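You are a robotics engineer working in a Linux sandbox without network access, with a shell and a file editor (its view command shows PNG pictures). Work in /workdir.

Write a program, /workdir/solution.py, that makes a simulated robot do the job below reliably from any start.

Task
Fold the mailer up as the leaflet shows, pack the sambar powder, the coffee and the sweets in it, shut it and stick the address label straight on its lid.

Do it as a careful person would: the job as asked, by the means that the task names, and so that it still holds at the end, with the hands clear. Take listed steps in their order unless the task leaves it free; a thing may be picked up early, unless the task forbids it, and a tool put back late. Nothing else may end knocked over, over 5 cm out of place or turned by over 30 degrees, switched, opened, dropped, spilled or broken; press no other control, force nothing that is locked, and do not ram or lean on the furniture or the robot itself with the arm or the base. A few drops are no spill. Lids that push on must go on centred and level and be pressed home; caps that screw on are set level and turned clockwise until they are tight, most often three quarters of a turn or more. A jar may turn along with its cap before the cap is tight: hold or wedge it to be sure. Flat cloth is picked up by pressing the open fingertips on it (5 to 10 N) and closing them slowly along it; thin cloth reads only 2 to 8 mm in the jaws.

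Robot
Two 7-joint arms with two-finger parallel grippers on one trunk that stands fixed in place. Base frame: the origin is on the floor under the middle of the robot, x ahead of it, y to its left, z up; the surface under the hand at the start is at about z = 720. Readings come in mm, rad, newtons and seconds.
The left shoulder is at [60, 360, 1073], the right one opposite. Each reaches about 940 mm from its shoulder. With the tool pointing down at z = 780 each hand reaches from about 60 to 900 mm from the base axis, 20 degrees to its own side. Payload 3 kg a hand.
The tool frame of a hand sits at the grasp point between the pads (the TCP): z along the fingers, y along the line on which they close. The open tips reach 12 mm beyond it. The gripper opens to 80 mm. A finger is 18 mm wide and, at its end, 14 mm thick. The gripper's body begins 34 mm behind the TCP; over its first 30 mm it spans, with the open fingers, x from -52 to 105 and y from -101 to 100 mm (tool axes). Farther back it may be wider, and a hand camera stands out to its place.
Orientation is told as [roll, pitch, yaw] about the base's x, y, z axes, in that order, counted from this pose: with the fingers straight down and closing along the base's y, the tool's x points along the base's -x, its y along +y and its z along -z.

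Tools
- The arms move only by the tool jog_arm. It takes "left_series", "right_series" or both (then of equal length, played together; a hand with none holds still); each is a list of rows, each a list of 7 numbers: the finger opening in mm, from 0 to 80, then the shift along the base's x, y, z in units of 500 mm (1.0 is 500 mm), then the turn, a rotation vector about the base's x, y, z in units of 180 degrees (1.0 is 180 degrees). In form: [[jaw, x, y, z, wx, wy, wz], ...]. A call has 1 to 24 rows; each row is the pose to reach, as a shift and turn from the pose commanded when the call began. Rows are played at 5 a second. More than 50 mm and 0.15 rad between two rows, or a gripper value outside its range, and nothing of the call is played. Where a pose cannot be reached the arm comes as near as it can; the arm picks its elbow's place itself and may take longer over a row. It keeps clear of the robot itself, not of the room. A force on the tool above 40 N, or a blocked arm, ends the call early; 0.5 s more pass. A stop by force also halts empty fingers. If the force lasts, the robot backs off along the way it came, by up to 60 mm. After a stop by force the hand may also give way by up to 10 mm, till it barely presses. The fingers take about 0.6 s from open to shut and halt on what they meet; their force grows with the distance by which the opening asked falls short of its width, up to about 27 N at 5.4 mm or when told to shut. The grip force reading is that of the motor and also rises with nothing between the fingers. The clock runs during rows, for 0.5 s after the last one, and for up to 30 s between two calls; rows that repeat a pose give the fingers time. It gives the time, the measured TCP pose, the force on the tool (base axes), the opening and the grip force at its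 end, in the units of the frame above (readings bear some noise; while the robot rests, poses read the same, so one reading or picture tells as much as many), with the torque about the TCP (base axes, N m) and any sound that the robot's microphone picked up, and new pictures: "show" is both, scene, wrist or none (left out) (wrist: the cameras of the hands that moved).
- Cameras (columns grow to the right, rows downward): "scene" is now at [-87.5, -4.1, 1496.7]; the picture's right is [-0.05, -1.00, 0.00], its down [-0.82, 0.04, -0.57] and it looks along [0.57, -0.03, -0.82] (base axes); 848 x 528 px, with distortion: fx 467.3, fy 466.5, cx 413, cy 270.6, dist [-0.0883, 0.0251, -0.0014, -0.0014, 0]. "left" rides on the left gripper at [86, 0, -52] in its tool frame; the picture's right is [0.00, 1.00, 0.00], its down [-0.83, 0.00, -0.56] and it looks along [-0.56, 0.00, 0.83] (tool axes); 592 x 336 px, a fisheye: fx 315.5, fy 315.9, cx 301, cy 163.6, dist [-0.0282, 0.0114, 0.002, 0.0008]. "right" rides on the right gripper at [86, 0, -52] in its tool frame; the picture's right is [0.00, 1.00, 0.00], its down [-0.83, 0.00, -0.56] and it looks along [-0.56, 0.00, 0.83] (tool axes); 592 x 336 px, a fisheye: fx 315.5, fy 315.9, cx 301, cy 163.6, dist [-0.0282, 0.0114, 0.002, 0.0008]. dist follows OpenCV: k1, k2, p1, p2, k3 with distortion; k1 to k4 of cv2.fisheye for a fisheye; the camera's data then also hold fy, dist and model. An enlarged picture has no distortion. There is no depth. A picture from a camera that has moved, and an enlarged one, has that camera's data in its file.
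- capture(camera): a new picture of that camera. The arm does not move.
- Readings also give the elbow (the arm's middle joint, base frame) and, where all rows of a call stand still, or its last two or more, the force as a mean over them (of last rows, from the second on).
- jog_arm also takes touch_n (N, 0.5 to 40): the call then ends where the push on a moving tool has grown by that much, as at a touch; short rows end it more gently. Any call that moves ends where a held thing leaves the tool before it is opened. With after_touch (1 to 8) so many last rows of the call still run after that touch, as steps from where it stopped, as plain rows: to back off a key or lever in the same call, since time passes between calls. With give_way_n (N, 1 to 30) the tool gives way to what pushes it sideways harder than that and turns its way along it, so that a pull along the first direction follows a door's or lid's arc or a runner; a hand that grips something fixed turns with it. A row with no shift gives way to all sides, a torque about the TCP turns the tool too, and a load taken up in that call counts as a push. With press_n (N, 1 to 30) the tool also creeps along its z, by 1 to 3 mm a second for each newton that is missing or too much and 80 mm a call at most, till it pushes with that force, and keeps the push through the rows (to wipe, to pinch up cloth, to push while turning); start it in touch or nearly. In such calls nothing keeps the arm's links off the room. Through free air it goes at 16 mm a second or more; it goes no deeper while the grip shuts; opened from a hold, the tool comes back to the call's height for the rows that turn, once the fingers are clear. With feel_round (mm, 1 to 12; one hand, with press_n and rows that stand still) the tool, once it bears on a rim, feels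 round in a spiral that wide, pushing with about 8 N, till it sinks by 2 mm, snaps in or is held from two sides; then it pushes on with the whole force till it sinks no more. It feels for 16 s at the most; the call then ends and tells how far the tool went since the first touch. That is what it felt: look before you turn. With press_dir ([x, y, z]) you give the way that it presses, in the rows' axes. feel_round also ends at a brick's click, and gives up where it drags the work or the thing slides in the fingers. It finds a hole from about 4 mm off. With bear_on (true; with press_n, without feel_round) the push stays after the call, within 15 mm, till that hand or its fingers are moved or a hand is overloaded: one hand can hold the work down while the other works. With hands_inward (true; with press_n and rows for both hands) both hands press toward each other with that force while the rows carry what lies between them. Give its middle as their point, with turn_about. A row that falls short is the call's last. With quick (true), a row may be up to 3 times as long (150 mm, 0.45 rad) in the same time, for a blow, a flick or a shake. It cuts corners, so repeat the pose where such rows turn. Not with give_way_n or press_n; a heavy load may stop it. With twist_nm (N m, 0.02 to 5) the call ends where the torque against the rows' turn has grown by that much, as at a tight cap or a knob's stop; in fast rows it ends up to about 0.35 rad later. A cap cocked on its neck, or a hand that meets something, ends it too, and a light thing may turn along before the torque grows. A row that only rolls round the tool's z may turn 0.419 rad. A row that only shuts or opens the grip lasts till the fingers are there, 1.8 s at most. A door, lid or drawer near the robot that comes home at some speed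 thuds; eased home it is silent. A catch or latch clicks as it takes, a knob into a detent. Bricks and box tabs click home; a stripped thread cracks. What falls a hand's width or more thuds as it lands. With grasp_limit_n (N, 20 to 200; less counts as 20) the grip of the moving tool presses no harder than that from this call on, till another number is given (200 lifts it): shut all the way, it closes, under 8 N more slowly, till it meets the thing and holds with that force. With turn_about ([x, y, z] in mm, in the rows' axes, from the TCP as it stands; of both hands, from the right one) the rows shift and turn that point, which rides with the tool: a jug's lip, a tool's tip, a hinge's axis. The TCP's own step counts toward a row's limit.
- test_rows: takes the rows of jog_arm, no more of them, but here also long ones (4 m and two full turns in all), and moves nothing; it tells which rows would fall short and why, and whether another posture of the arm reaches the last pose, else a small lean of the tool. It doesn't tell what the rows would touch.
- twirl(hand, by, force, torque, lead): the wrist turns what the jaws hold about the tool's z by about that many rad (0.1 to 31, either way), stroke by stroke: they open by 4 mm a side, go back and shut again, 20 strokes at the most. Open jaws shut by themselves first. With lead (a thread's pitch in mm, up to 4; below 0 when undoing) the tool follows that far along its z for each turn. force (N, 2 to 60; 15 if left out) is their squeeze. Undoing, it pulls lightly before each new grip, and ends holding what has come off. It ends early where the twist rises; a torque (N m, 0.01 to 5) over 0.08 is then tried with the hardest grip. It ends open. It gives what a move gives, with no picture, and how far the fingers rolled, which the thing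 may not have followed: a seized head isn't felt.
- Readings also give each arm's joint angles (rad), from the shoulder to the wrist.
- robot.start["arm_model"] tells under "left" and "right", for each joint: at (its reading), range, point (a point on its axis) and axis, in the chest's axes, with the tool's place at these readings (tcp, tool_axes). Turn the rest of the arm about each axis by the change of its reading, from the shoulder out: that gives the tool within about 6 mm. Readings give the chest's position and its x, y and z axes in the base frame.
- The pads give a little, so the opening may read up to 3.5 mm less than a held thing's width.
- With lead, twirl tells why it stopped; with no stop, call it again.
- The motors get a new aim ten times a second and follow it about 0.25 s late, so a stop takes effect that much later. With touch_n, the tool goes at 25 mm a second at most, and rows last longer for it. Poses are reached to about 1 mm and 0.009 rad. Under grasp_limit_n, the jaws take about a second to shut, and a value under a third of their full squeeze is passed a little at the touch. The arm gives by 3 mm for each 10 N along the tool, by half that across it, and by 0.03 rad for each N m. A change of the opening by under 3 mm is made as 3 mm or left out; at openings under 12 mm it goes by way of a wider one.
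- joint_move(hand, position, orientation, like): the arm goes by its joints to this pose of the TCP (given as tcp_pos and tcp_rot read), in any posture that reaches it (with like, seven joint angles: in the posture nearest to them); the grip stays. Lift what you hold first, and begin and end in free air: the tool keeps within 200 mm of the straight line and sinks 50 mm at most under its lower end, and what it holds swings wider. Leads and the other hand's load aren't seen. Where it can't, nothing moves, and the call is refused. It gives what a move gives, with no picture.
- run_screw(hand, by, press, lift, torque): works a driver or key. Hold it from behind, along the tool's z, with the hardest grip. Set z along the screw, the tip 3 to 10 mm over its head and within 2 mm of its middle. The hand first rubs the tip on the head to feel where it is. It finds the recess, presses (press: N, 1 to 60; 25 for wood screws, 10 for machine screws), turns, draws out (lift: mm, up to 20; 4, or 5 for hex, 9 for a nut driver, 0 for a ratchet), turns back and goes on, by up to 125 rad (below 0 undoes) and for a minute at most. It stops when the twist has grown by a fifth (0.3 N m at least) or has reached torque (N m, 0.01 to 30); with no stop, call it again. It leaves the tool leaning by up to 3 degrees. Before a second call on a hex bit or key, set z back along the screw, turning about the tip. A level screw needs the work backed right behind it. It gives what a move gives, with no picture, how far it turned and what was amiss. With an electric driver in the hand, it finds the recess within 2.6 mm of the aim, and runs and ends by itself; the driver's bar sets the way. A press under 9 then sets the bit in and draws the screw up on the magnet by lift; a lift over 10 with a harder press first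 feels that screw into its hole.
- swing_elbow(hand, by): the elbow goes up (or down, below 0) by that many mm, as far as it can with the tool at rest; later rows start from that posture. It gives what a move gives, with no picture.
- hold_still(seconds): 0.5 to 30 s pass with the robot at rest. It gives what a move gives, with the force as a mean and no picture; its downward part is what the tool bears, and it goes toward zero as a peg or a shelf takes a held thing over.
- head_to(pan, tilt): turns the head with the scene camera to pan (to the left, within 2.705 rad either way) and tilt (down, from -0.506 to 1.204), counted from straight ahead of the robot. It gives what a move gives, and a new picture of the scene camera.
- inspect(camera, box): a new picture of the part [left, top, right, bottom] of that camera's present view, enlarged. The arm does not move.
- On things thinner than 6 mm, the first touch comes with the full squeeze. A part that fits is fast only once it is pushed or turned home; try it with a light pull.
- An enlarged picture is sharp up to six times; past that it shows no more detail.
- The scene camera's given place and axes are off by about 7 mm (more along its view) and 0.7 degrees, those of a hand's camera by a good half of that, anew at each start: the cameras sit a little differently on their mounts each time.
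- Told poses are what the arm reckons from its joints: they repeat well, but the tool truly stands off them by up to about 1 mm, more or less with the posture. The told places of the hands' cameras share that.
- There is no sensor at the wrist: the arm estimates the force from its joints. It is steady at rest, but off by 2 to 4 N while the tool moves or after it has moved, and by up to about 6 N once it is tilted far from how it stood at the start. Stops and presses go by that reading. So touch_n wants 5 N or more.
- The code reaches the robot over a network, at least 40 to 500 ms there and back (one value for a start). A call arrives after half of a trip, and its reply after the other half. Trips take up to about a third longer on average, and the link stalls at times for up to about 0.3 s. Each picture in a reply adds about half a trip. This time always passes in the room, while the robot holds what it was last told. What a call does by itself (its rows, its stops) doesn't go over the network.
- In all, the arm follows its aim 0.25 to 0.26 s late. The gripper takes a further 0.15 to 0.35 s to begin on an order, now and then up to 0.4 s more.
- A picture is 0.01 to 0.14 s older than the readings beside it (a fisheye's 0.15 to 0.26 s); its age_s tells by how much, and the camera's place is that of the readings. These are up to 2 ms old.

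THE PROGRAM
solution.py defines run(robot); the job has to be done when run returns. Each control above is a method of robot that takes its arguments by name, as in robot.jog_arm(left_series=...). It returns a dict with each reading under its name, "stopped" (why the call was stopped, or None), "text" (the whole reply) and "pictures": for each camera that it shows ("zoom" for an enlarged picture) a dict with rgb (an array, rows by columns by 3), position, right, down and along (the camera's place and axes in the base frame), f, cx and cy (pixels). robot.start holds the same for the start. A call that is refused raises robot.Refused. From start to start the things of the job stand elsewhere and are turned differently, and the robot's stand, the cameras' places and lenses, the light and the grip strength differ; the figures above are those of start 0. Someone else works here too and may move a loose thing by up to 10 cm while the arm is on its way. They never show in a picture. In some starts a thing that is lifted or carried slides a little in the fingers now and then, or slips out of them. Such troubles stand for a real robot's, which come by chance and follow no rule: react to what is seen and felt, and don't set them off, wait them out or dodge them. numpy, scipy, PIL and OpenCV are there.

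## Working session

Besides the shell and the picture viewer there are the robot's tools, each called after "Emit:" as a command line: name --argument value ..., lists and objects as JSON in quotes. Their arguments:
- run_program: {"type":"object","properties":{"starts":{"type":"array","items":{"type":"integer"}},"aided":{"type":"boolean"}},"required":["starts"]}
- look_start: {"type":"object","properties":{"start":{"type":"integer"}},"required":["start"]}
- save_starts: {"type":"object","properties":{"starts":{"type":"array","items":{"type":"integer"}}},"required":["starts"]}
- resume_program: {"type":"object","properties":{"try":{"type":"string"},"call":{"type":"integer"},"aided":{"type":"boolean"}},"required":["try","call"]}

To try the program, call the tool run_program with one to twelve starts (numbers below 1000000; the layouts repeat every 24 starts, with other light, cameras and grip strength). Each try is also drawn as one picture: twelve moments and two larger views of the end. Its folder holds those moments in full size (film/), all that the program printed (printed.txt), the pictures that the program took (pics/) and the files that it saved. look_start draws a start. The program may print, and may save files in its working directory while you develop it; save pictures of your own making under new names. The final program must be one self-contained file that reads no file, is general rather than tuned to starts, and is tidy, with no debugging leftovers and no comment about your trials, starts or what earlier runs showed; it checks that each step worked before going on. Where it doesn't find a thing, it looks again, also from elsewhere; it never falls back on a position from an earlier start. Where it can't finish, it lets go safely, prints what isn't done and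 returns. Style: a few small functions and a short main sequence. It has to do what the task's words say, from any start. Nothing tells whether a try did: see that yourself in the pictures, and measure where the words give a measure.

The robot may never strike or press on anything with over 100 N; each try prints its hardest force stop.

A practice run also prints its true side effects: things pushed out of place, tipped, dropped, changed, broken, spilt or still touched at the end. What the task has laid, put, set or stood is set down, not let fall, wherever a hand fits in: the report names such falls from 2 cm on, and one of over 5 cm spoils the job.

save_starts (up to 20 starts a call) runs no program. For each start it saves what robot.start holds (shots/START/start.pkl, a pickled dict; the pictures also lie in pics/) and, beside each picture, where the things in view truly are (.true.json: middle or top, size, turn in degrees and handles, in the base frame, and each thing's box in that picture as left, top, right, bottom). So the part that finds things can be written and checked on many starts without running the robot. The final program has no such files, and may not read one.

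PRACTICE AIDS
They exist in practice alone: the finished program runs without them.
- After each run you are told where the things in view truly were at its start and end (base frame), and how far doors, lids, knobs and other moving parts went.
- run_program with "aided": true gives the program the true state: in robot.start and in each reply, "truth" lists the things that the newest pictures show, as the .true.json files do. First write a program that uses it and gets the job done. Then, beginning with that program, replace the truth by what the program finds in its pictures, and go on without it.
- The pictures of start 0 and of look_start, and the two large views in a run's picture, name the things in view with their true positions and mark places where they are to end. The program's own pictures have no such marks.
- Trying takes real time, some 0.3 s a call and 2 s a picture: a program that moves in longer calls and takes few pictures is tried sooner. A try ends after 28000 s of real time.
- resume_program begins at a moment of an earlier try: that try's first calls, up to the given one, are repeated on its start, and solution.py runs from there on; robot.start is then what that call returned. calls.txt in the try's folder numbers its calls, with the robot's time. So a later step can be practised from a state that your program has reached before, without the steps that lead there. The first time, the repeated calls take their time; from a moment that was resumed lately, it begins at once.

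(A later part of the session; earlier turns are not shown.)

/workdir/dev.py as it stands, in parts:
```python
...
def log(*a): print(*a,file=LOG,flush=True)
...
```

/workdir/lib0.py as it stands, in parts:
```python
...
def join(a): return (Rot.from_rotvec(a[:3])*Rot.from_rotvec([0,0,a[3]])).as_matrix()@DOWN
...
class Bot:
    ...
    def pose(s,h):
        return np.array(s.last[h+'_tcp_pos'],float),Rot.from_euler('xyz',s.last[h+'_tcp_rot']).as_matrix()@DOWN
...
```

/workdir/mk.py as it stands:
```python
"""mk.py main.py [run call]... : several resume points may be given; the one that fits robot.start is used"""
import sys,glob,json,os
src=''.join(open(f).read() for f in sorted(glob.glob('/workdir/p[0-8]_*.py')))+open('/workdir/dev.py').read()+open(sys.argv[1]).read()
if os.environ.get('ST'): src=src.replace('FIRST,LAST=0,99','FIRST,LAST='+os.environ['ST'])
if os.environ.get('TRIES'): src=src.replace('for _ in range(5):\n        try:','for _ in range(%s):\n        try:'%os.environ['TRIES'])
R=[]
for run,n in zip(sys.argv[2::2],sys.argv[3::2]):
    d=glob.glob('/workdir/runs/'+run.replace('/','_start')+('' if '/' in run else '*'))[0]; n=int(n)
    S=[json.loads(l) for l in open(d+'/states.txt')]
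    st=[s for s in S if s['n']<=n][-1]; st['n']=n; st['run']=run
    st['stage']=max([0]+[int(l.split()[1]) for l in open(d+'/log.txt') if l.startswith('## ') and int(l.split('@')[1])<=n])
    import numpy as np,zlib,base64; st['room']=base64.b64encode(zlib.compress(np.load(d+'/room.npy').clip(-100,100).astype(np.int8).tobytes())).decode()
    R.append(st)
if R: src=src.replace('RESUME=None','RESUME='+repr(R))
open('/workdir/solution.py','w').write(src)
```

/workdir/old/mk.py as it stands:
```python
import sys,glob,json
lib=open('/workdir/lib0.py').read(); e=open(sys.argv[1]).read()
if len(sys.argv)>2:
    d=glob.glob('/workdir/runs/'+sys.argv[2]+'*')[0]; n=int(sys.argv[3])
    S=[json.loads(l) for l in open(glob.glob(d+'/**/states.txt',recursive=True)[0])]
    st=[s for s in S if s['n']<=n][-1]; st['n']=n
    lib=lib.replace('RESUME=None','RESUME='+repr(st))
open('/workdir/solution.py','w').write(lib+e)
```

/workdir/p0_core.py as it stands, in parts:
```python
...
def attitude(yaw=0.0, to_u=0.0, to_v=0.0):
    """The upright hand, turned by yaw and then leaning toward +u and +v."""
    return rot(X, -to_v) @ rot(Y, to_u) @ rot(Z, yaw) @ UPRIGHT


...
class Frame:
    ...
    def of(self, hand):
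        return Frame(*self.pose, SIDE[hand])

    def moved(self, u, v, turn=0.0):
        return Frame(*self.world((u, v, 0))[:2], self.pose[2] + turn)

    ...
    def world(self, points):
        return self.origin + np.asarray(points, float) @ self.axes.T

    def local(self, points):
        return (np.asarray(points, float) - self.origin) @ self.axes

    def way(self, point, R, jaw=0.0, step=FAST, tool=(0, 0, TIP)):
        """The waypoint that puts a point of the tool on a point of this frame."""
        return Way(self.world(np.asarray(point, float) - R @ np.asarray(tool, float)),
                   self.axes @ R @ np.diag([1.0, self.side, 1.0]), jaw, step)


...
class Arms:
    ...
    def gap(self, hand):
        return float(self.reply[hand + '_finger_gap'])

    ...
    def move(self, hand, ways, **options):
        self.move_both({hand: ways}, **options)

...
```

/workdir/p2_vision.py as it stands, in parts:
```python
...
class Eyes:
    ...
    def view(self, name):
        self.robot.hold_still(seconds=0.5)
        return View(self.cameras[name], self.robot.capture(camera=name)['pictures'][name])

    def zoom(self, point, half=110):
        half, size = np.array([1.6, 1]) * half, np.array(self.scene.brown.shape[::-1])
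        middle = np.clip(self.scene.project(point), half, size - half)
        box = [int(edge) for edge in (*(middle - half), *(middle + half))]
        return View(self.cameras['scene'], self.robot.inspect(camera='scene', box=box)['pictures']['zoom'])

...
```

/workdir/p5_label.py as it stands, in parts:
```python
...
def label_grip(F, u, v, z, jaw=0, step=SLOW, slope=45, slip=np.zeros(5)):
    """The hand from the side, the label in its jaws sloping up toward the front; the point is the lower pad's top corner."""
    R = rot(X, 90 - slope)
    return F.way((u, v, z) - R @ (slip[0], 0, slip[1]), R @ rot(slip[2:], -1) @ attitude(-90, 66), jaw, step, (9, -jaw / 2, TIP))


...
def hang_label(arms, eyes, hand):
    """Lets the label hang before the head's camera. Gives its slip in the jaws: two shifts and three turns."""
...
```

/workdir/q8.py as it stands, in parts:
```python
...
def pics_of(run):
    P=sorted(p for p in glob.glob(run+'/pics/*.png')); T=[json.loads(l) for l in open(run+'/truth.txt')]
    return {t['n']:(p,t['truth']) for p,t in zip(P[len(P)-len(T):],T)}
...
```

```bash
cd /workdir && ./lg 089_start24 | sed -n '/## 6/,/## 12/p' | cut -c1-170; cat dev.py | head -150
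```

```text
## 6 pack the sambar powder @281
[292]  t=507 Q0.86 M(509 -109 -88) RW=-1
   [296] sambar z24 0.93 err(-0.7 -0.2 0.5) top27
   [299] sambar z24 0.97 err(0.3 -3.2 0.0) top27
   [302] sambar z18 0.74 err(-0.7 -13.2 0.0) top27
   [302] sambar z23 0.92 err(0.3 -5.2 0.0) top27
   [302] sambar z27 0.93 err(0.3 -0.2 0.0) top27
   [302] sambar z27 0.93 err(0.3 -0.2 0.0) top27
   [302] coffee z27 0.87 err(-1.4 -0.5 0.5) top27
   [302] sweets z27 0.40 err(22.7 97.0 7.5) top27
  DROP (-125, -104, 46)
   [310] sambar z21 0.05 err(-77.7 -175.0 36.8) top18
  [311] >> Could not pack the sambar powder: the carton has not come into the box
[331]  t=570 Q0.85 M(509 -109 -88)
   [335] sambar z24 0.47 err(302.8 -138.1 -38.0) top18
   [338] sambar z24 0.91 err(5.1 0.8 0.0) top18
   [341] sambar z24 0.82 err(1.1 3.8 0.0) top18
[349] ? t=597 Q0.74 M(509 -109 -88)
[357] ? t=605 Q0.73 M(545 -130 -88)
   [364] sambar z18 0.93 err(1.1 -0.2 0.0) top18
   [364] sambar z23 0.67 err(1.1 6.8 -0.5) top18
   [364] sambar z27 0.47 err(-0.9 5.8 0.0) top18
   [364] sambar z18 0.93 err(1.1 -0.2 0.0) top18
   [364] coffee z18 0.47 err(-243.6 13.4 37.0) top27
   [364] sweets z18 0.10 err(-136.6 -286.0 14.5) top27
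   [374] sambar z21 0.84 err(0.3 -2.0 0.2) top21
## 7 pack the coffee @375
[384]  t=648 Q0.83 M(546 -131 -88)
   [388] coffee z24 0.90 err(0.4 0.2 0.5) top27
   [391] coffee z24 0.95 err(0.4 -2.8 0.0) top27
   [394] coffee z18 0.75 err(0.4 -6.8 0.5) top27
   [394] coffee z23 0.94 err(0.4 -3.8 0.0) top27
   [394] coffee z27 0.91 err(0.4 0.2 0.0) top27
   [394] sambar z23 0.39 err(338.1 -129.6 -35.5) top21
   [394] coffee z23 0.94 err(0.4 -3.8 0.0) top27
   [394] sweets z23 0.82 err(2.2 -4.7 0.5) top27
  DROP (-58, 1, 94)
   [402] coffee z21 0.71 err(0.2 -6.1 0.1) top21
   SHOVE [11.2 -2.   0. ]
## 8 pack the sweets @404
[413]  t=698 Q0.81 M(546 -136 -88)
   [417] sweets z24 0.81 err(-1.3 0.7 -1.0) top27
   [420] sweets z24 0.92 err(0.8 -3.3 0.0) top27
   [423] sweets z18 0.73 err(-1.2 -7.3 0.0) top27
   [423] sweets z23 0.92 err(-0.2 -4.3 0.0) top27
   [423] sweets z27 0.89 err(0.8 -0.3 0.0) top27
   [423] sambar z23 0.30 err(538.2 -140.6 -37.0) top21
   [423] coffee z23 0.27 err(454.6 -72.8 -37.5) top21
   [423] sweets z23 0.92 err(-0.2 -4.3 0.5) top27
  [428] || heard: thud
  DROP (0, 1, 94)
   [432] sweets z21 0.79 err(0.9 -1.6 0.0) top21
## 9 fold the right wing @433
[443] RW t=745 Q0.83 M(546 -136 -88)
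[450] ? t=756 Q0.72 M(545 -137 -87)
[458] ? t=763 Q0.80 M(510 -110 -88)
[470] ?RW t=794 Q0.83 M(511 -110 -88) RW=95
## 10 fold the left wing @470
[479] LW t=801 Q0.83 M(511 -110 -88)
[486] ? t=812 Q0.60 M(510 -109 -89)
[498] ?LW t=845 Q0.82 M(511 -110 -88) LW=92
## 11 fold the tuck flap @498
[508] l,t t=856 Q0.83 M(511 -109 -88)
[518] ?t t=886 Q0.78 M(522 -109 -89) t=45
## 12 shut the lid @518


# ================================================================ development harness
import json, time, sys
_print=print
RESUME=None
PREC=0
LOG=open('log.txt','w')
def log(*a): print(*a,file=LOG,flush=True)
class Spy:
    def __init__(s,robot):
        s._r=robot; s.start=robot.start; s.Refused=robot.Refused; s.n=RESUME['n'] if RESUME else 0; s.truth={}; s.when={}; s.arms=None; s.fresh=[]; s.extra=lambda:None
        s.note(robot.start)
    def note(s,r):
        s.fresh=r.get('truth') or []
        for t in s.fresh: s.truth[t['name']]=t; s.when[t['name']]=s.n
    def save(s):
        if s.arms:
            st={h:[w.p.tolist(),w.R.tolist(),float(w.jaw)] for h,w in s.arms.at.items()}; st['n']=s.n
            st['q']={h:list(s.arms.reply[h+'_joint angles']) for h in SIDE}; st['elbow']={h:list(s.arms.reply[h+'_elbow']) for h in SIDE}
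            st['extra']=s.extra()
            with open('states.txt','a') as f: print(json.dumps(st),file=f)
    def __getattr__(s,name):
        def call(**kw):
            s.save(); r=getattr(s._r,name)(**kw); s.n+=1; s.note(r)
            std=('stopped in','stops so far','t:','left_','right_','left joints','right joints','chest','head')
            extra=[l for l in r['text'].split('\n') if l.strip() and not l.startswith(std)]
            if r.get('stopped'): log(f'  [{s.n}] STOP',str(r['stopped'])[:110])
            if extra and name not in('capture','inspect','head_to','test_rows'): log(f'  [{s.n}] ||',' / '.join(extra).replace('hand out of reach, approached as far as the arm can','SHORT')[:220])
            if s.fresh and r.get('pictures'):
                with open('truth.txt','a') as f: print(json.dumps({'n':s.n,'truth':s.fresh}),file=f)
            return r
        return call
def short(n): return ''.join(w[0] for w in n.split()[1:]).upper() if len(n.split())>2 and 'tuck' not in n else n.split()[1]
def report(arms,M,tag,things):
    o=f"[{arms.robot.n}] {tag} t={arms.reply['t']:.0f}"; fm=lambda a,n=0:' '.join(f'{x:.{n}f}' for x in a)
    for h in('left','right'):
        q=arms.reply[h+'_joint angles']
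        if abs(M.local(arms.at[h].p)[0])<215: o+=f" |{h[0]} F({fm(M.axes.T@arms.force(h))}) g{arms.gap(h):.1f}"+(f" q5={q[4]:.1f} q6={q[5]:.1f}" if abs(q[4])>1.6 or q[5]<0.1 else '')
    o+=' | '+' '.join(sorted(f"{short(t['name'])}={t['now']:.{PREC}f}" for t in things.values() if 'now' in t and abs(t['now'])>1.6 and pname(t['name']) in EYES.loose))
    for h in SIDE:
        A=[things[n]['now'] for k in ('outer','top','inner') for n in things if 'now' in things[n] and pname(n)==h+' '+k]
        if len(A)==3 and sum(A)>240 and h+' top' in EYES.loose:
            p=np.array([93,1.5])+sum(l*arc(a) for l,a in zip((69,7,71),np.cumsum(A))); o+=f' TAB({p[0]:.1f} {p[1]:.1f})'
    t=things.get('mailer')
    if t: o+=f" M({fm(t['centre'])} {t['yaw']:.0f}"+(f" tilt {t['tilt']})" if t['tilt'] else ')')
    log(o)
def pname(n):
    n=n.replace('mailer ','')
    return {'front wall':'front','back wall':'back','tuck flap':'tuck'}.get(n,n.replace('lid wing','wing').replace('wall top','top').replace('side wall','outer').replace(' wall',''))
def ab(n): return ''.join(w[0] for w in n.split()).upper() if ' ' in n else n[0]
class DevEyes(Eyes):
    quality=0; shown={}
    def tell(s,tag):
        a=s.arms; T=s.robot.truth; new={n for n,k in s.robot.when.items() if k>s.robot.n-5}
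        o=f"[{s.robot.n}] {tag} t={a.reply['t']:.0f} Q{s.quality:.2f} M({' '.join(f'{x:.0f}' for x in s.M.pose)})"
        if 'mailer' in new:
            t=T['mailer']; d=s.M.local(t['centre']); e=(t['yaw']-s.M.pose[2]+180)%360-180
            if max(abs(d[0]),abs(d[1]),1.3*abs(e))>1.6: o+=f" ERR({d[0]:.1f} {d[1]:.1f} {e:.1f})"
            if t['tilt']>1: o+=f" TILT{t['tilt']}"
        tf={pname(n):T[n]['now'] for n in new if 'now' in T[n]}
        for n,v in s.folds.items():
            bad=n in tf and abs(tf[n]-v)>(8 if n in s.loose else 12)
            if bad or abs(v-s.shown.get(n,0))>(2.5 if n in('front','back') else 9): o+=f" {ab(n)}={v:.0f}"+(f"/{tf[n]:.0f}" if bad else ''); s.shown[n]=v
        for h in SIDE:
            q=a.reply[h+'_joint angles']
            if abs(q[4])>2.2 or q[1]<-0.4: o+=f" {h[0]}q2={q[1]:.1f},q5={q[4]:.1f}"
        log(o)
    def look(s,*a,**k):
        tag=('?' if sys._getframe(1).f_code.co_name=='confirm' else '')+','.join(map(ab,a))
        try: return Eyes.look(s,*a,**k)
        finally: s.quality=clearness(s.V,s.M,s.folds).mean(); s.tell(tag)
    def views(s):
        s.V=Eyes.views(s); return list(s.V)
    def peek(s,M,tag,u=0,v=0,half=100,cams=()):
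        s.zoom(M.world((u,v,40)),half); T={t['name']:t for t in s.robot.fresh}
        for c in cams:
            s.robot.capture(camera=c); T.update({t['name']:t for t in s.robot.fresh})
        report(s.arms,M,tag,T); return T
    def state(s):
        if s.room is not None: np.save('room.npy',s.room)
        return {'M':s.M.pose.tolist(),'folds':{k:float(v) for k,v in s.folds.items()},'loose':sorted(s.loose),'cams':{k:(c.error.tolist(),None if c.wood is None else c.wood.tolist()) for k,c in s.cameras.items()}}
_find_patch=find_patch
def find_patch(view,patch,F,z,reach,swing=90):
    G,sc=_find_patch(view,patch,F,z,reach,swing)
    name=([n for n,p in CARTONS.items() if p is patch]+['address label'])[0]
    t={x['name']:x for x in SPY.fresh}.get(name); o=f'   [{SPY.n}] {name[:6]} z{z} {sc:.2f}'
    if t: d=G.local(t['centre']); o+=f" err({d[0]:.1f} {d[1]:.1f} {(t['yaw']-G.pose[2]+45)%90-45:.1f}) top{t['foot_top_z'][1]-720:.0f}"
    log(o); return G,sc
_hang=hang_label
def hang_label(*a):
    x=_hang(*a); log(f'   [{SPY.n}] slip',x.round(1)); return x
def run(robot):
    global SPY,RESUME
    if RESUME: RESUME=min(RESUME,key=lambda r:sum(np.abs(np.subtract(r['q'][h],robot.start[h+'_joint angles'])).sum() for h in SIDE))
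    SPY=spy=Spy(robot); arms=spy.arms=Arms(spy)
    if RESUME:
        for h in SIDE: arms.at[h]=Way(np.array(RESUME[h][0]),np.array(RESUME[h][1]),RESUME[h][2],FAST)
    eyes=globals()['EYES']=DevEyes(spy); eyes.arms=arms
    if RESUME:
        x=RESUME['extra']; eyes.M=Frame(*x['M']); eyes.folds=x['folds']; eyes.loose=set(x['loose']); eyes.shown=dict(x['folds'])
        for k,(e,w) in x['cams'].items(): eyes.cameras[k].error=np.array(e); eyes.cameras[k].wood=np.float32(w)
        import zlib,base64; eyes.room=np.frombuffer(zlib.decompress(base64.b64decode(RESUME['room'])),np.int8).reshape(161,301).astype(np.float32)
    spy.extra=eyes.state
    globals()['print']=lambda *a,**k: _print(*a,**k) if k else log(f'  [{spy.n}] >>',*a)
    try: main(arms,eyes)
    except Trouble as e: log('TROUBLE',str(e)[:100])
    spy.save()
def trace(arms,eyes,M,every=3,u=0,v=0,half=80,cams=()):
    """makes every move stop and peek each few rows"""
    play=arms.play
    def slow(rows,options):
        for i in range(0,len(rows),every):
            k,why=play(rows[i:i+every],options)
            h=list(rows[0])[-1]; w=arms.at[h]
            eyes.peek(M,f"{h[0]}{M.local(w.p+TIP*w.R[:,2]).round().astype(int)}",u,v,half,cams)
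            if why: return i+k,why
        return len(rows),''
    arms.play=slow
def untrace(arms): del arms.play
```

```bash
cd /workdir && cat p1_model.py p2_vision.py; ls runs/089_start32/pics | tail -22; cat q8.py
```

```text
# ---------------------------------------------------------------- the mailer's shape

def both_halves(outline):
    return outline + [(-u, v) for u, v in reversed(outline)]


def make_panels():
    """For each panel of the flat blank: its parent, a point of its crease, the crease's axis, its outline."""
    corner = [tuple(np.array([55, 268]) + 23 * arc(a)) for a in (0, 30, 60, 90)]
    ear = [(90, 57), (137, 57), (140, 60), (140, 105), (113, 120.5), (90, 120.5)]
    wing = [(81.3, 125), (101, 130), (121, 143), (142, 168), (142, 200), (81.3, 222)]
    panels = {
        'base': (None, (0, 0), X, both_halves([(93, -54), (93, 54)])),
        'front': ('base', (0, -54), -X, both_halves([(90, -54), (90, -122.5)])),
        'back': ('base', (0, 54), X, both_halves([(90, 54), (90, 122.3)])),
        'lid': ('back', (0, 122.3), X, both_halves([(81.3, 122.3), (81.3, 226.8)])),
        'tuck': ('lid', (0, 226.8), X, both_halves([(78, 226.8)] + corner))}
    for hand, s in SIDE.items():
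        for name, parent, outline in (
                ('front ear', 'front', [(u, -v) for u, v in ear]), ('back ear', 'back', ear), ('wing', 'lid', wing),
                ('outer', 'base', [(93, -55.5), (162, -55.5), (162, 55.5), (93, 55.5)]),
                ('top', hand + ' outer', [(162, -51), (169, -51), (169, 51), (162, 51)]),
                ('inner', hand + ' top', [(169, -51), (236.3, -48.3), (236.3, 48.3), (169, 51)])):
            panels[f'{hand} {name}'] = (parent, (s * outline[0][0], 0), -s * Y, [(s * u, v) for u, v in outline])
    return panels


PANELS = make_panels()


def carried_by(name):
    return [name] + [each for child, panel in PANELS.items() if panel[0] == name for each in carried_by(child)]


def panel_poses(folds):
    """For each panel, the rotation and shift that take it from the flat blank to its folded place."""
    poses = {None: (np.eye(3), np.zeros(3))}
    for name, (parent, point, axis, _) in PANELS.items():
        R, t = poses[parent]
        turn, pivot = rot(axis, folds.get(name, 0.0)), np.r_[point, 1.5]
        poses[name] = (R @ turn, t + R @ (pivot - turn @ pivot))
    return poses


def rims(name):
    """A panel's rims in the flat blank, each as its two ends and the way outward."""
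    corners = np.insert(np.array(PANELS[name][3], float), 2, 1.5, 1)
    for a, b in zip(corners, np.roll(corners, -1, 0)):
        out = np.cross(b - a, Z) / np.linalg.norm(b - a)
        yield a, b, out * np.sign(out @ (a - corners.mean(0)))


LIT, INSIDE, OUTSIDE = np.array([[0.55, 0.45], [0.4, -0.25], [0.1, -0.6]])     # card's hue and brightness, from the table's
FACES = {name: np.array([(*Z, 3), (*-Z, 0)] + [(*out, out @ a) for a, _, out in rims(name)]) for name in PANELS}
MARKS = np.array([(number, *point, *np.cross(Z, out)) for number, name in enumerate(PANELS) for a, b, out in rims(name)
                  for point in np.linspace(a, b, int(np.linalg.norm(b - a) / 6) + 2)[1:-1]])


def placed(M, poses, marks):
    """Where marks on the rims lie in the room, and which way the rims run there."""
    R, t = (np.array(part)[marks[:, 0].astype(int)] for part in zip(*(poses[name] for name in PANELS)))
    return M.world(np.einsum('nij,nj->ni', R, marks[:, 1:4]) + t), np.einsum('nij,nj->ni', R, marks[:, 4:]) @ M.axes.T


def cast(M, poses, eye, targets):
    """Follows rays from the eye: at what share of the way to its target each meets card, and the tone that it sees."""
    eye, rays = M.local(eye), (targets - eye).reshape(-1, 3) @ M.axes
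    share, tones = np.full(len(rays), np.inf), np.zeros((len(rays), 2))
    for name, faces in FACES.items():
        normals = faces[:, :3] @ poses[name][0].T
        rates = normals @ rays.T + 1e-9
        meets = (faces[:, 3] + normals @ (poses[name][1] - eye))[:, None] / rates
        entries = np.where(rates < 0, meets, 0)
        hit = entries.max(0) < np.minimum(share, np.where(rates > 0, meets, np.inf).min(0))
        shaded = np.array([INSIDE] + [OUTSIDE] * (len(faces) - 1))
        share[hit] = entries[:, hit].max(0)
        tones[hit] = (shaded + (LIT - shaded) * normals[:, 2:].clip(0))[entries[:, hit].argmax(0)]
    return share.reshape(targets.shape[:-1]), tones.reshape(*targets.shape[:-1], 2)


# ---------------------------------------------------------------- seeing

class Camera:
    """What is learnt about a camera: how it sits on its mount, and the colour that it sees in the table."""

    def __init__(self, doubt):
        self.doubt, self.error, self.wood = np.repeat(doubt, 3), np.zeros(6), None


class View:
    """A picture as hue, brightness and warmth, each counted from the table's."""

    def __init__(self, camera, picture):
        self.camera, self.picture, self.eye = camera, picture, np.array(picture['position'], float)
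        self.axes = np.array([picture['right'], picture['down'], picture['along']])
        r, g, b = np.log(cv2.GaussianBlur(picture['rgb'].astype(np.float32), (0, 0), 0.8) + 4).transpose(2, 0, 1)
        self.colours = np.dstack([4 * (2 * g - r - b), g, r - b])
        if camera.wood is None:
            seen = self.from_above(self.colours, Frame(540, 0, -90), 0, (500, 220), 5, np.nan).reshape(-1, 3)
            warm = np.median(seen[seen[:, 2] > np.nanmedian(seen[:, 2])], axis=0)
            camera.wood = np.median(seen[(np.abs(seen - warm) < (0.3, 1, 0.2)).all(1)], axis=0)
        self.colours -= camera.wood
        self.brown = np.float32((np.abs(self.colours[..., 0]) < 1) & (np.abs(self.colours[..., 2]) < 0.35))

    def project(self, points):
        picture, error = self.picture, self.camera.error
        q = ((points - self.eye) @ self.axes.T - error[:3]) @ rot(error[3:], 1)
        flat = q[..., :2] / np.maximum(q[..., 2:], 1)
        if 'dist' in picture:
            r = np.linalg.norm(flat, axis=-1, keepdims=True) + 1e-9
            bent = np.arctan(r) if picture['model'] == 'fisheye' else r
            flat = flat * bent / r * (1 + picture['dist'][0] * bent ** 2 + picture['dist'][1] * bent ** 4)
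        return flat * (picture['f'], picture.get('fy', picture['f'])) + (picture['cx'], picture['cy'])

    def from_above(self, image, F, z, half, step, beyond=0.0):
        """The image laid out on a level plane round a frame's origin: columns go along u, rows along v."""
        return sample(image, self.project(level_grid(F, z, half, step)), beyond)


def level_grid(F, z, half, step):
    u, v = np.meshgrid(*(np.arange(-h, h + step / 2, step) for h in half))
    return F.world(np.dstack([u, v, np.full(u.shape, z)]))


def sample(image, pixels, beyond=0.0):
    return cv2.remap(image, np.clip(pixels, -9, 9999).astype(np.float32), None, cv2.INTER_LINEAR, borderValue=(beyond,) * 3)


Edges = namedtuple('Edges', 'marks pixels normals clearness')


def edges_seen(view, M, poses, reach, marks=MARKS):
    """Looks across each rim, up to reach pixels either way, for the change of tone that is expected there."""
    points, runs = placed(M, poses, marks)
    across = np.cross(runs, points - view.eye)
    pixels = view.project(points)
    normals = (view.project(points + across * 1e-3) - pixels) * 1e3
    scale = np.linalg.norm(normals, axis=1, keepdims=True) + 1e-9
    across, normals = across / scale, normals / scale
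    share, expected = cast(M, poses, view.eye, points[:, None] + np.arange(-5, 5.1, 0.5)[:, None] * across[:, None])
    expected = ndimage.gaussian_filter1d(expected, 2, axis=1, order=1, mode='nearest')
    lines = pixels[:, None] + np.arange(-5 - reach, 5.1 + reach, 0.5)[:, None] * normals[:, None]
    seen = np.gradient(sample(view.colours, lines)[..., :2], axis=1)
    contrast = np.sum(expected ** 2, axis=(1, 2))
    match = np.einsum('nscw,nwc->ns', sliding_window_view(seen, 21, 1), expected) / (contrast[:, None] + 0.01)
    plain = sliding_window_view(sample(view.brown, lines), 21, 1).mean(2) > 0.85
    match *= plain
    best = match.argmax(1)
    distances = np.linalg.norm(points - view.eye, axis=1)
    shown = (np.abs(share[:, 10] - 1) * distances < 6) & (distances > 150) & (contrast > 0.015)
    found = marks, pixels + (best[:, None] / 2 - reach) * normals, normals, np.clip(4 * match.max(1) - 0.6, 0, 1)
    return Edges(*(part[shown & plain.any(1)] for part in found))


def fit_mailer(views, M, folds, loose=(), cameras=(), reaches=(14, 8, 4, 3)):
    """Fits the mailer's pose and its loose folds, and the mounts of the given cameras, to the edges in the views."""
    expected = np.array([folds[name] for name in loose])

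    def state(x):
        for camera, error in zip(cameras, x[3 + len(loose):].reshape(-1, 6)):
            camera.error = error
        return Frame(*x[:3]), {**folds, **dict(zip(loose, x[3:]))}

    def misfit(x):
        F, angles = state(x)
        poses = panel_poses(angles)
        return np.concatenate([np.sum((view.project(placed(F, poses, e.marks)[0]) - e.pixels) * e.normals, 1)
                               for view, e in zip(views, edges)])

    def doubts(x):
        return np.concatenate([(x[3:3 + len(loose)] - expected) / 4] + [2 * c.error / c.doubt for c in cameras])

    x = np.concatenate([M.pose, expected] + [camera.error for camera in cameras])
    for reach in reaches:
        F, angles = state(x)
        edges = [edges_seen(view, F, panel_poses(angles), reach) for view in views]
        for scale in (reach, reach / 3):
            weights = np.concatenate([e.clearness for e in edges]) / np.hypot(1, misfit(x) / scale)
            x = optimize.least_squares(lambda y: np.r_[weights * misfit(y), doubts(y), (y - x) / 100], x, method='lm', max_nfev=2 * len(x) + 2).x
    return state(x)


def search_mailer(view, M, folds, half, turns):
    """The pose, within half of the given one, at which the mailer's tones best match the picture."""
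    step, size, level, poses = 6, 360, Frame(*M.pose[:2], 0), panel_poses(folds)
    seen = view.from_above(view.colours[..., :2].clip(-0.7, 0.7) * view.brown[..., None], level, 0, np.add(half, size), step)
    found = []
    for yaw in M.pose[2] + np.asarray(turns):
        tones = cast(Frame(*M.pose[:2], yaw), poses, view.eye, level_grid(level, 0, (size, size), step))[1]
        _, score, _, place = cv2.minMaxLoc(cv2.matchTemplate(seen, np.float32(tones), cv2.TM_CCORR))
        found.append((score / np.sum(tones ** 2), *(M.pose[:2] + step * np.array(place) - half), yaw))
    return Frame(*max(found)[1:])


def clearness(views, M, folds, marks=MARKS):
    """For each mark that should show in the views, how clearly it does, from 0 to 1."""
    return np.concatenate([edges_seen(view, M, panel_poses(folds), 2, marks).clearness for view in views])


def scan_fold(views, M, folds, name):
    """The angle of one fold that the pictures bear out best."""
    marks = MARKS[np.isin(list(PANELS), carried_by(name))[MARKS[:, 0].astype(int)]]
    return max(range(-9, 130, 3), key=lambda angle: np.sum(clearness(views, M, {**folds, name: angle}, marks) - 0.6))


Patch = namedtuple('Patch', 'half rim contrast')       # a white rectangle, and how the rim round it differs in colour
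CARTONS = {name: Patch((18, 33), 3, contrast) for name, contrast in
           (('sambar powder', (-1.6, 0, 0.7)), ('coffee', (-0.7, 0, -0.6)), ('sweets', (1.7, 0, 0.65)))}
ON_FEEDER, ON_CARD = (Patch((30, 42.5), 6, contrast) for contrast in ((0, -1, 0), (0.2, -0.4, 0.35)))


def match_patch(view, patch, F, z, reach, turns, step):
    """The frame, within reach of the given one, in which a patch at height z matches best, and how well."""
    size = np.ceil(np.add(patch.half, patch.rim) / step) * step
    rim = np.clip((np.abs(F.local(level_grid(F, z, size, step))[..., :2]) - patch.half).max(2) / step + 0.5, 0, 1)
    pattern, found = np.float32((rim - rim.mean())[..., None] * patch.contrast), []
    for turn in turns:
        seen = view.from_above(view.colours, F.moved(0, 0, turn), z, size + reach, step)
        seen[..., 1] = ndimage.grey_closing(seen[..., 1], int(8 / step) * 2 + 1)
        likeness, strength = (cv2.matchTemplate(seen * np.not_equal(patch.contrast, 0), pattern, method)
                              for method in (cv2.TM_CCOEFF_NORMED, cv2.TM_CCOEFF))
        _, score, _, place = cv2.minMaxLoc(likeness * np.clip(2 * strength / np.sum(pattern ** 2), 0, 1))
        found.append((score, turn, *(step * np.array(place) - reach)))
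    score, turn, u, v = max(found)
    return F.moved(0, 0, turn).moved(u, v), score


def find_patch(view, patch, F, z, reach, swing=90):
    F = match_patch(view, patch, F, z, reach, range(-swing, swing + 1, 5), 2)[0]
    return match_patch(view, patch, F, z, 6, np.arange(-5, 5.1, 0.5), 1)


class Eyes:
    """Keeps track of where the mailer lies and how far each of its creases is folded."""

    def __init__(self, robot):
        self.robot = robot
        self.cameras = {'scene': Camera((7, 0.7)), 'left': Camera((4, 0.4)), 'right': Camera((4, 0.4))}
        self.scene = self.view('scene')
        self.M, self.folds, self.loose, self.room = HOME, dict.fromkeys(PANELS, 0.0), set(), None

    def view(self, name):
        self.robot.hold_still(seconds=0.5)
        return View(self.cameras[name], self.robot.capture(camera=name)['pictures'][name])

    def zoom(self, point, half=110):
        half, size = np.array([1.6, 1]) * half, np.array(self.scene.brown.shape[::-1])
        middle = np.clip(self.scene.project(point), half, size - half)
        box = [int(edge) for edge in (*(middle - half), *(middle + half))]
        return View(self.cameras['scene'], self.robot.inspect(camera='scene', box=box)['pictures']['zoom'])

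    def views(self):
        hands = [self.view(hand) for hand in SIDE]
        return [self.zoom(self.M.world((0, 45, 40)))] + hands

    def guesses(self, view, doubtful):
        """Poses and folds to start a fit from: as last known, then as found by searching the picture."""
        yield self.M, self.folds
        for folds in [self.folds] + [{**self.folds, name: angle} for name in doubtful[:1] for angle in (45, 80, 0)]:
            yield search_mailer(view, self.M, folds, (132, 132), range(-45, 46, 5)), folds

    def look(self, *doubtful):
        """Finds the mailer anew. The doubtful folds may stand at any angle."""
        views, fits = self.views(), []
        self.loose.update(*map(carried_by, doubtful))
        loose = [name for name in PANELS if name in self.loose]
        for M, folds in self.guesses(views[0], doubtful):
            M, folds = fit_mailer(views, M, folds, loose, reaches=(14, 8, 4))
            for name in doubtful:
                folds[name] = scan_fold(views, M, folds, name)
            M, folds = fit_mailer(views, M, folds, loose, reaches=(5, 3))
            fits.append((clearness(views, M, folds).mean() - 0.04 * bool(fits), M, folds))
            if fits[-1][0] > 0.65:
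                break
            doubtful = loose
        quality, M, folds = max(fits, key=lambda fit: fit[0])
        if not quality > 0.45:
            raise Trouble('the mailer is not to be made out')
        self.M, self.folds = M, folds
        return M

    def confirm(self, *doubtful):
        """Checks that the mailer has stayed about where it was."""
        before = self.M
        if not self.look(*doubtful).near(before, 20):
            raise Trouble('the mailer has moved')
        return self.M

    def expect(self, name, angle, slack):
        """Checks that a fold stands at an angle."""
        self.folds[name] = angle
        self.confirm(name)
        if abs(self.folds[name] - angle) > slack:
            raise Trouble(f'the {name} panel stands at {self.folds[name]:.0f} degrees, not {angle:.0f}')
        return self.M

    def settle(self, *names):
        """Notes that these folds are locked square."""
        self.folds.update(dict.fromkeys(names, 90.0))
        self.loose -= set(names)
550_zoom.json
550_zoom.png
553_zoom.json
553_zoom.png
556_zoom.json
556_zoom.png
558_zoom.json
558_zoom.png
560_zoom.json
560_zoom.png
570_zoom.json
570_zoom.png
572_zoom.json
572_zoom.png
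574_right.json
574_right.png
576_left.json
576_left.png
577_zoom.json
577_zoom.png
578_zoom.json
578_zoom.png
"""replays a look offline: q8.py run/start call doubtful..."""
from vis import *
import sys
def pics_of(run):
    P=sorted(p for p in glob.glob(run+'/pics/*.png')); T=[json.loads(l) for l in open(run+'/truth.txt')]
    return {t['n']:(p,t['truth']) for p,t in zip(P[len(P)-len(T):],T)}
def eyes_at(run,n):
    run='runs/'+run.replace('/','_start'); x=[s for s in map(json.loads,open(run+'/states.txt')) if s['n']<=n-1][-1]['extra']; PP=pics_of(run)
    e=Eyes.__new__(Eyes); e.cameras=cams()
    for k,(er,w) in x['cams'].items(): e.cameras[k].error=np.array(er); e.cameras[k].wood=np.float32(w)
    e.M=Frame(*x['M']); e.folds=x['folds']; e.loose=set(x['loose']); e.PP=PP
    e.V=[view(e.cameras,PP[k][0]) for k in (n,n-3,n-1) if k in PP]; e.views=lambda:e.V
    e.T={t['name']:t for k in (n,n-3,n-1) if k in PP for t in PP[k][1]}
    return e
if __name__=='__main__':
    e=eyes_at(sys.argv[1],int(sys.argv[2])); t=time.time()
    try: e.look(*sys.argv[3:])
    except Trouble as x: print(x)
    print(clearness(e.V,e.M,e.folds).mean(),e.M.pose,{k:round(v) for k,v in e.folds.items() if abs(v)>3},time.time()-t)
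    show([draw(v,e.M,e.folds) for v in e.V],3,500,300)
```

```bash
cd /workdir && cat vis.py | head -60; cat > q23.py <<'E'
from q8 import *
ims=[]
for run,n in (('089_start32',490),('089_start32',498),('089_start29',572),('089_start27',505),('089_start26',504),('089_start34',510)):
    PP=pics_of('runs/'+run)
    p,t=PP[n]; im=cv2.imread(p); ims.append(cv2.resize(im,(530,330)))
    print(run,[ (x['centre'],x['yaw'],x['tilt']) for x in t if x['name']=='address label'])
cv2.imwrite('v/a.png',np.vstack([np.hstack(ims[:3]),np.hstack(ims[3:])]))
E
OMP_NUM_THREADS=1 python3 q23.py
```

```text
import glob,json,time
from tools import load
from PIL import Image
for f in sorted(glob.glob('/workdir/p[0-8]_*.py')): exec(open(f).read())
def outlines(M, folds):
    poses = panel_poses(folds)
    return [M.world(np.insert(np.array(panel[3], float), 2, 1.5, 1) @ poses[name][0].T + poses[name][1]) for name, panel in PANELS.items()]
def cams(): return {'scene':Camera((7,0.7)),'left':Camera((4,0.4)),'right':Camera((4,0.4))}
def view(C,p): return View(C[p.split('_')[-1][:-4].replace('zoom','scene')],load(p))
def draw(v,M,folds,e=None,s=1.0):
    im=cv2.resize(v.picture['rgb'],None,fx=s,fy=s,interpolation=cv2.INTER_CUBIC)
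    for o in outlines(M,folds): cv2.polylines(im,[np.int32(np.clip((v.project(o)+.5)*s-.5,-5000,5000)*16)],True,(0,255,255),1,cv2.LINE_AA,4)
    if e is not None:
        for p in e.pixels[e.clearness>0.3]: cv2.circle(im,tuple(np.int32(((p+.5)*s-.5)*16)),20,(255,0,255),-1,cv2.LINE_AA,4)
    return im
def show(ims,c=3,w=600,h=350,out='v/a.png'):
    ims=[cv2.resize(i,(w,h),interpolation=cv2.INTER_AREA) for i in ims]; ims+=[np.zeros_like(ims[0])]*(-len(ims)%c)
    Image.fromarray(np.vstack([np.hstack(ims[i:i+c]) for i in range(0,len(ims),c)])).save(out)
np.set_printoptions(precision=2,suppress=True,linewidth=200)
def pname(n):
    n=n.replace('mailer ','')
    return {'front wall':'front','back wall':'back','tuck flap':'tuck'}.get(n,n.replace('lid wing','wing').replace('wall top','top').replace('side wall','outer').replace(' wall',''))
def groups(run):
    """pictures taken in a row, with their truth"""
    P=[p for p in sorted(glob.glob(run+'/pics/*.png'))]; T=[json.loads(l) for l in open(run+'/truth.txt')]
    P=P[len(P)-len(T):]; G=[]; last=-9
    for p,t in zip(P,T):
        if t['n']>last+2 or G[-1][0][-1].endswith('zoom.png'): G.append(([],{}))
        last=t['n']; G[-1][0].append(p); G[-1][1].update({x['name']:x for x in t['truth']})
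    return G
def tfolds(T): return {pname(n):t['now'] for n,t in T.items() if 'now' in t}
def tframe(T,n='mailer'): return Frame(*T[n]['centre'][:2],T[n]['yaw'])
def state(run):
    x=[json.loads(l) for l in open(run+'/states.txt')][-1]['extra']; C=cams()
    for k,(e,w) in x['cams'].items(): C[k].error=np.array(e); C[k].wood=np.float32(w)
    return C,x
def alltruth(run): return {x['name']:x for l in open(run+'/truth.txt') for x in json.loads(l)['truth']}
089_start32 [([501.0, 18.0, 889.0], -92.0, 87)]
089_start32 [([500.0, 19.0, 889.0], -90.0, 87)]
089_start29 [([511.0, -20.0, 885.0], -93.0, 90)]
089_start27 [([500.0, 69.0, 884.0], -96.0, 90)]
089_start26 [([508.0, -18.0, 884.0], -91.0, 91)]
089_start34 [([509.0, -18.0, 886.0], -92.0, 90)]
```

View /workdir/v/a.png

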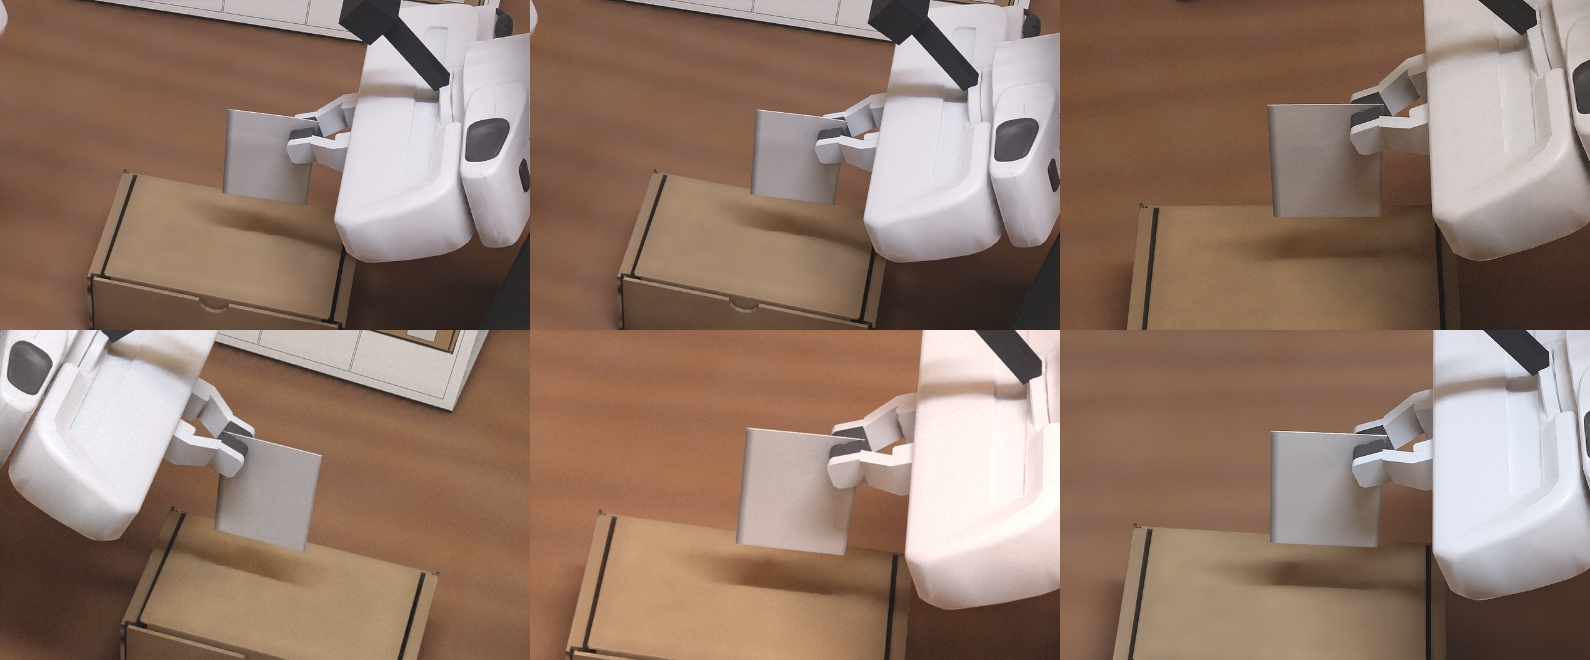

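```bash
cd /workdir && cat > q23.py <<'E'
from q8 import *
for run in ('089_start32','089_start26','088_start33','088_start35','085_start35'):
    PP=pics_of('runs/'+run); print(run); last=None
    for n,(p,t) in PP.items():
        for x in t:
            if x['name']=='address label':
                k=(x['centre'],x['yaw'],x['tilt'],x.get('size'),x['foot_top_z'])
                if k!=last: print(' ',n,k)
                last=k; X_=x
print(X_)
E
OMP_NUM_THREADS=1 python3 q23.py; for r in 089_start32 088_start33 088_start35; do ./lg $r | sed -n '/## 13/,$p' | cut -c1-130; done
```

```text
089_start32
  2 ([441.0, -204.0, 795.0], -112.0, 0, [60.0, 85.0, 0.0], [794.0, 796.0])
  490 ([501.0, 18.0, 889.0], -92.0, 87, [60.0, 85.0, 0.0], [846.0, 932.0])
  493 ([500.0, 18.0, 889.0], -92.0, 87, [60.0, 85.0, 0.0], [846.0, 932.0])
  495 ([500.0, 18.0, 889.0], -91.0, 87, [60.0, 85.0, 0.0], [846.0, 932.0])
  498 ([500.0, 19.0, 889.0], -90.0, 87, [60.0, 85.0, 0.0], [846.0, 932.0])
  501 ([513.0, 18.0, 814.0], -100.0, 29, [60.0, 85.0, 0.0], [792.0, 836.0])
  504 ([513.0, 18.0, 813.0], -100.0, 33, [60.0, 85.0, 0.0], [791.0, 835.0])
  506 ([500.0, 20.0, 793.0], -99.0, 5, [60.0, 85.0, 0.0], [790.0, 795.0])
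  508 ([501.0, 20.0, 793.0], -99.0, 4, [60.0, 85.0, 0.0], [791.0, 795.0])
  517 ([501.0, 20.0, 790.0], -99.0, 3, [60.0, 85.0, 0.0], [788.0, 792.0])
089_start26
  2 ([490.0, -301.0, 795.0], -78.0, 0, [60.0, 85.0, 0.0], [794.0, 796.0])
  496 ([508.0, -18.0, 883.0], -92.0, 91, [60.0, 85.0, 0.0], [840.0, 927.0])
  499 ([508.0, -18.0, 884.0], -92.0, 90, [60.0, 85.0, 0.0], [840.0, 927.0])
  504 ([508.0, -18.0, 884.0], -91.0, 91, [60.0, 85.0, 0.0], [841.0, 927.0])
  507 ([521.0, -16.0, 813.0], -92.0, 28, [60.0, 85.0, 0.0], [792.0, 835.0])
  510 ([521.0, -16.0, 813.0], -92.0, 32, [60.0, 85.0, 0.0], [792.0, 835.0])
  512 ([510.0, -16.0, 793.0], -91.0, 5, [60.0, 85.0, 0.0], [790.0, 796.0])
  514 ([510.0, -16.0, 794.0], -91.0, 3, [60.0, 85.0, 0.0], [790.0, 797.0])
  523 ([510.0, -16.0, 790.0], -91.0, 3, [60.0, 85.0, 0.0], [788.0, 792.0])
088_start33
  2 ([410.0, -296.0, 795.0], -67.0, 0, [60.0, 85.0, 0.0], [794.0, 796.0])
  494 ([506.0, -22.0, 888.0], -92.0, 90, [60.0, 85.0, 0.0], [845.0, 931.0])
  518 ([510.0, -23.0, 790.0], -88.0, 3, [60.0, 85.0, 0.0], [788.0, 792.0])
088_start35
  2 ([451.0, -233.0, 795.0], -107.0, 0, [60.0, 85.0, 0.0], [794.0, 796.0])
  493 ([504.0, -7.0, 886.0], -90.0, 90, [60.0, 85.0, 0.0], [843.0, 929.0])
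  501 ([505.0, -7.0, 886.0], -90.0, 90, [60.0, 85.0, 0.0], [843.0, 928.0])
  517 ([509.0, -11.0, 790.0], -88.0, 3, [60.0, 85.0, 0.0], [788.0, 792.0])
085_start35
  2 ([451.0, -233.0, 795.0], -107.0, 0, [60.0, 85.0, 0.0], [794.0, 796.0])
  518 ([495.0, -9.0, 890.0], -72.0, 85, [60.0, 85.0, 0.0], [847.0, 933.0])
  521 ([495.0, -8.0, 890.0], -72.0, 85, [60.0, 85.0, 0.0], [847.0, 932.0])
  525 ([495.0, -8.0, 890.0], -71.0, 85, [60.0, 85.0, 0.0], [847.0, 933.0])
  543 ([491.0, -13.0, 790.0], -82.0, 3, [60.0, 85.0, 0.0], [787.0, 792.0])
{'name': 'address label', 'centre': [491.0, -13.0, 790.0], 'size': [60.0, 85.0, 0.0], 'yaw': -82.0, 'tilt': 3, 'foot_top_z': [787.0, 792.0]}
## 13 peel the label off @467
[477]  t=920 Q0.90 M(501 40 -94) RW=74/93
   [480] addres z75 0.95 err(1.4 -0.2 -1.0) top76
   [484] addres z75 0.96 err(1.4 -2.2 -1.0) top76
   [490] slip [ 0.3  6.5  1.3 -0.8  3.2]
## 14 stick the label on @490
[496]  t=955 Q0.89 M(501 40 -94) RW=69/93
   [498] slip [-0.2  6.4  0.7 -0.6  4.2]
   LAY (3 13 94 y-6) (3 13 93 y-6) (2 0 73 y-5) (2 1 73 y-5) (2 1 70 y-5) (2 1 70 y-5)
[524] ?l t=1033 Q0.95 M(502 39 -94)
   [525] addres z70 0.93 err(0.4 0.7 -0.5) top72
## 13 peel the label off @471
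[481]  t=825 Q0.83 M(507 -1 -92)
   [484] addres z75 0.93 err(0.2 0.0 0.5) top76
   [488] addres z75 0.94 err(0.2 -1.0 -0.5) top76
   [494] slip [ 0.9  4.1 -1.4 -1.   0.4]
## 14 stick the label on @494
[500]  t=854 Q0.86 M(507 -1 -92) t=101/93
   [502] slip [ 1.   3.9 -1.4 -0.9  0.3]
[521] ?l t=926 Q0.90 M(507 -1 -92)
   [522] addres z70 0.90 err(-0.2 0.3 -0.1) top72
## 13 peel the label off @470
[480]  t=860 Q0.89 M(505 13 -91) RW=82/94 LW=83/93
   [483] addres z75 0.94 err(0.2 -0.4 -1.0) top76
   [487] addres z75 0.97 err(0.2 -1.4 -0.5) top76
   [493] slip [-1.6  2.1 -1.2  0.3  0.5]
## 14 stick the label on @493
[499]  t=892 Q0.85 M(506 13 -91) RW=76/94 LW=74
   [501] slip [-1.5  2.1 -1.3  0.2  0.5]
[520] ?l t=966 Q0.94 M(506 12 -91) LW=75/93
   [521] addres z70 0.92 err(1.1 0.9 -0.3) top72
```

```bash
cd /workdir && cat > m8.py <<'E'
def main(arms,eyes):
    hand='right'; A=eyes.M.moved(18,0).of(hand); slip=hang_label(arms,eyes,hand)
    def pk(tag):
        eyes.view('left'); eyes.zoom(A.world((0,0,100)),60); t=SPY.truth['address label']
        log(tag,f"({' '.join(f'{x:.0f}' for x in A.local(t['centre']))} y{t['yaw']-A.pose[2]:.0f} t{t['tilt']}) z{t['foot_top_z'][0]-720:.0f} lid {SPY.truth['mailer lid']['now']} gap {arms.gap(hand):.1f}")
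    def at(v,z,slope,s=slip): return label_grip(A,11,v,z,0,3 if z<150 else 20,slope,s)
    arms.move('left',[A.way((-100,42,130),attitude(-90),80)])
    pk('hang')
    arms.move(hand,[at(-5,190,54,0*slip),at(-5,150,54,0*slip)]); pk('raw 150')
    for key in ((-5,150,54),(-5,141,54),(-5,135,54),(-12,128,57),(-19,121,60),(-17,110,76),(-19,121,60),(-5,135,54),(5,150,54),(5,170,54),(-5,150,54)):
        arms.move(hand,[at(*key)]); pk(key)
    hang_label(arms,eyes,hand)
E
python3 mk.py m8.py 089/32 498 089/26 504
```

```text
(no output)
```

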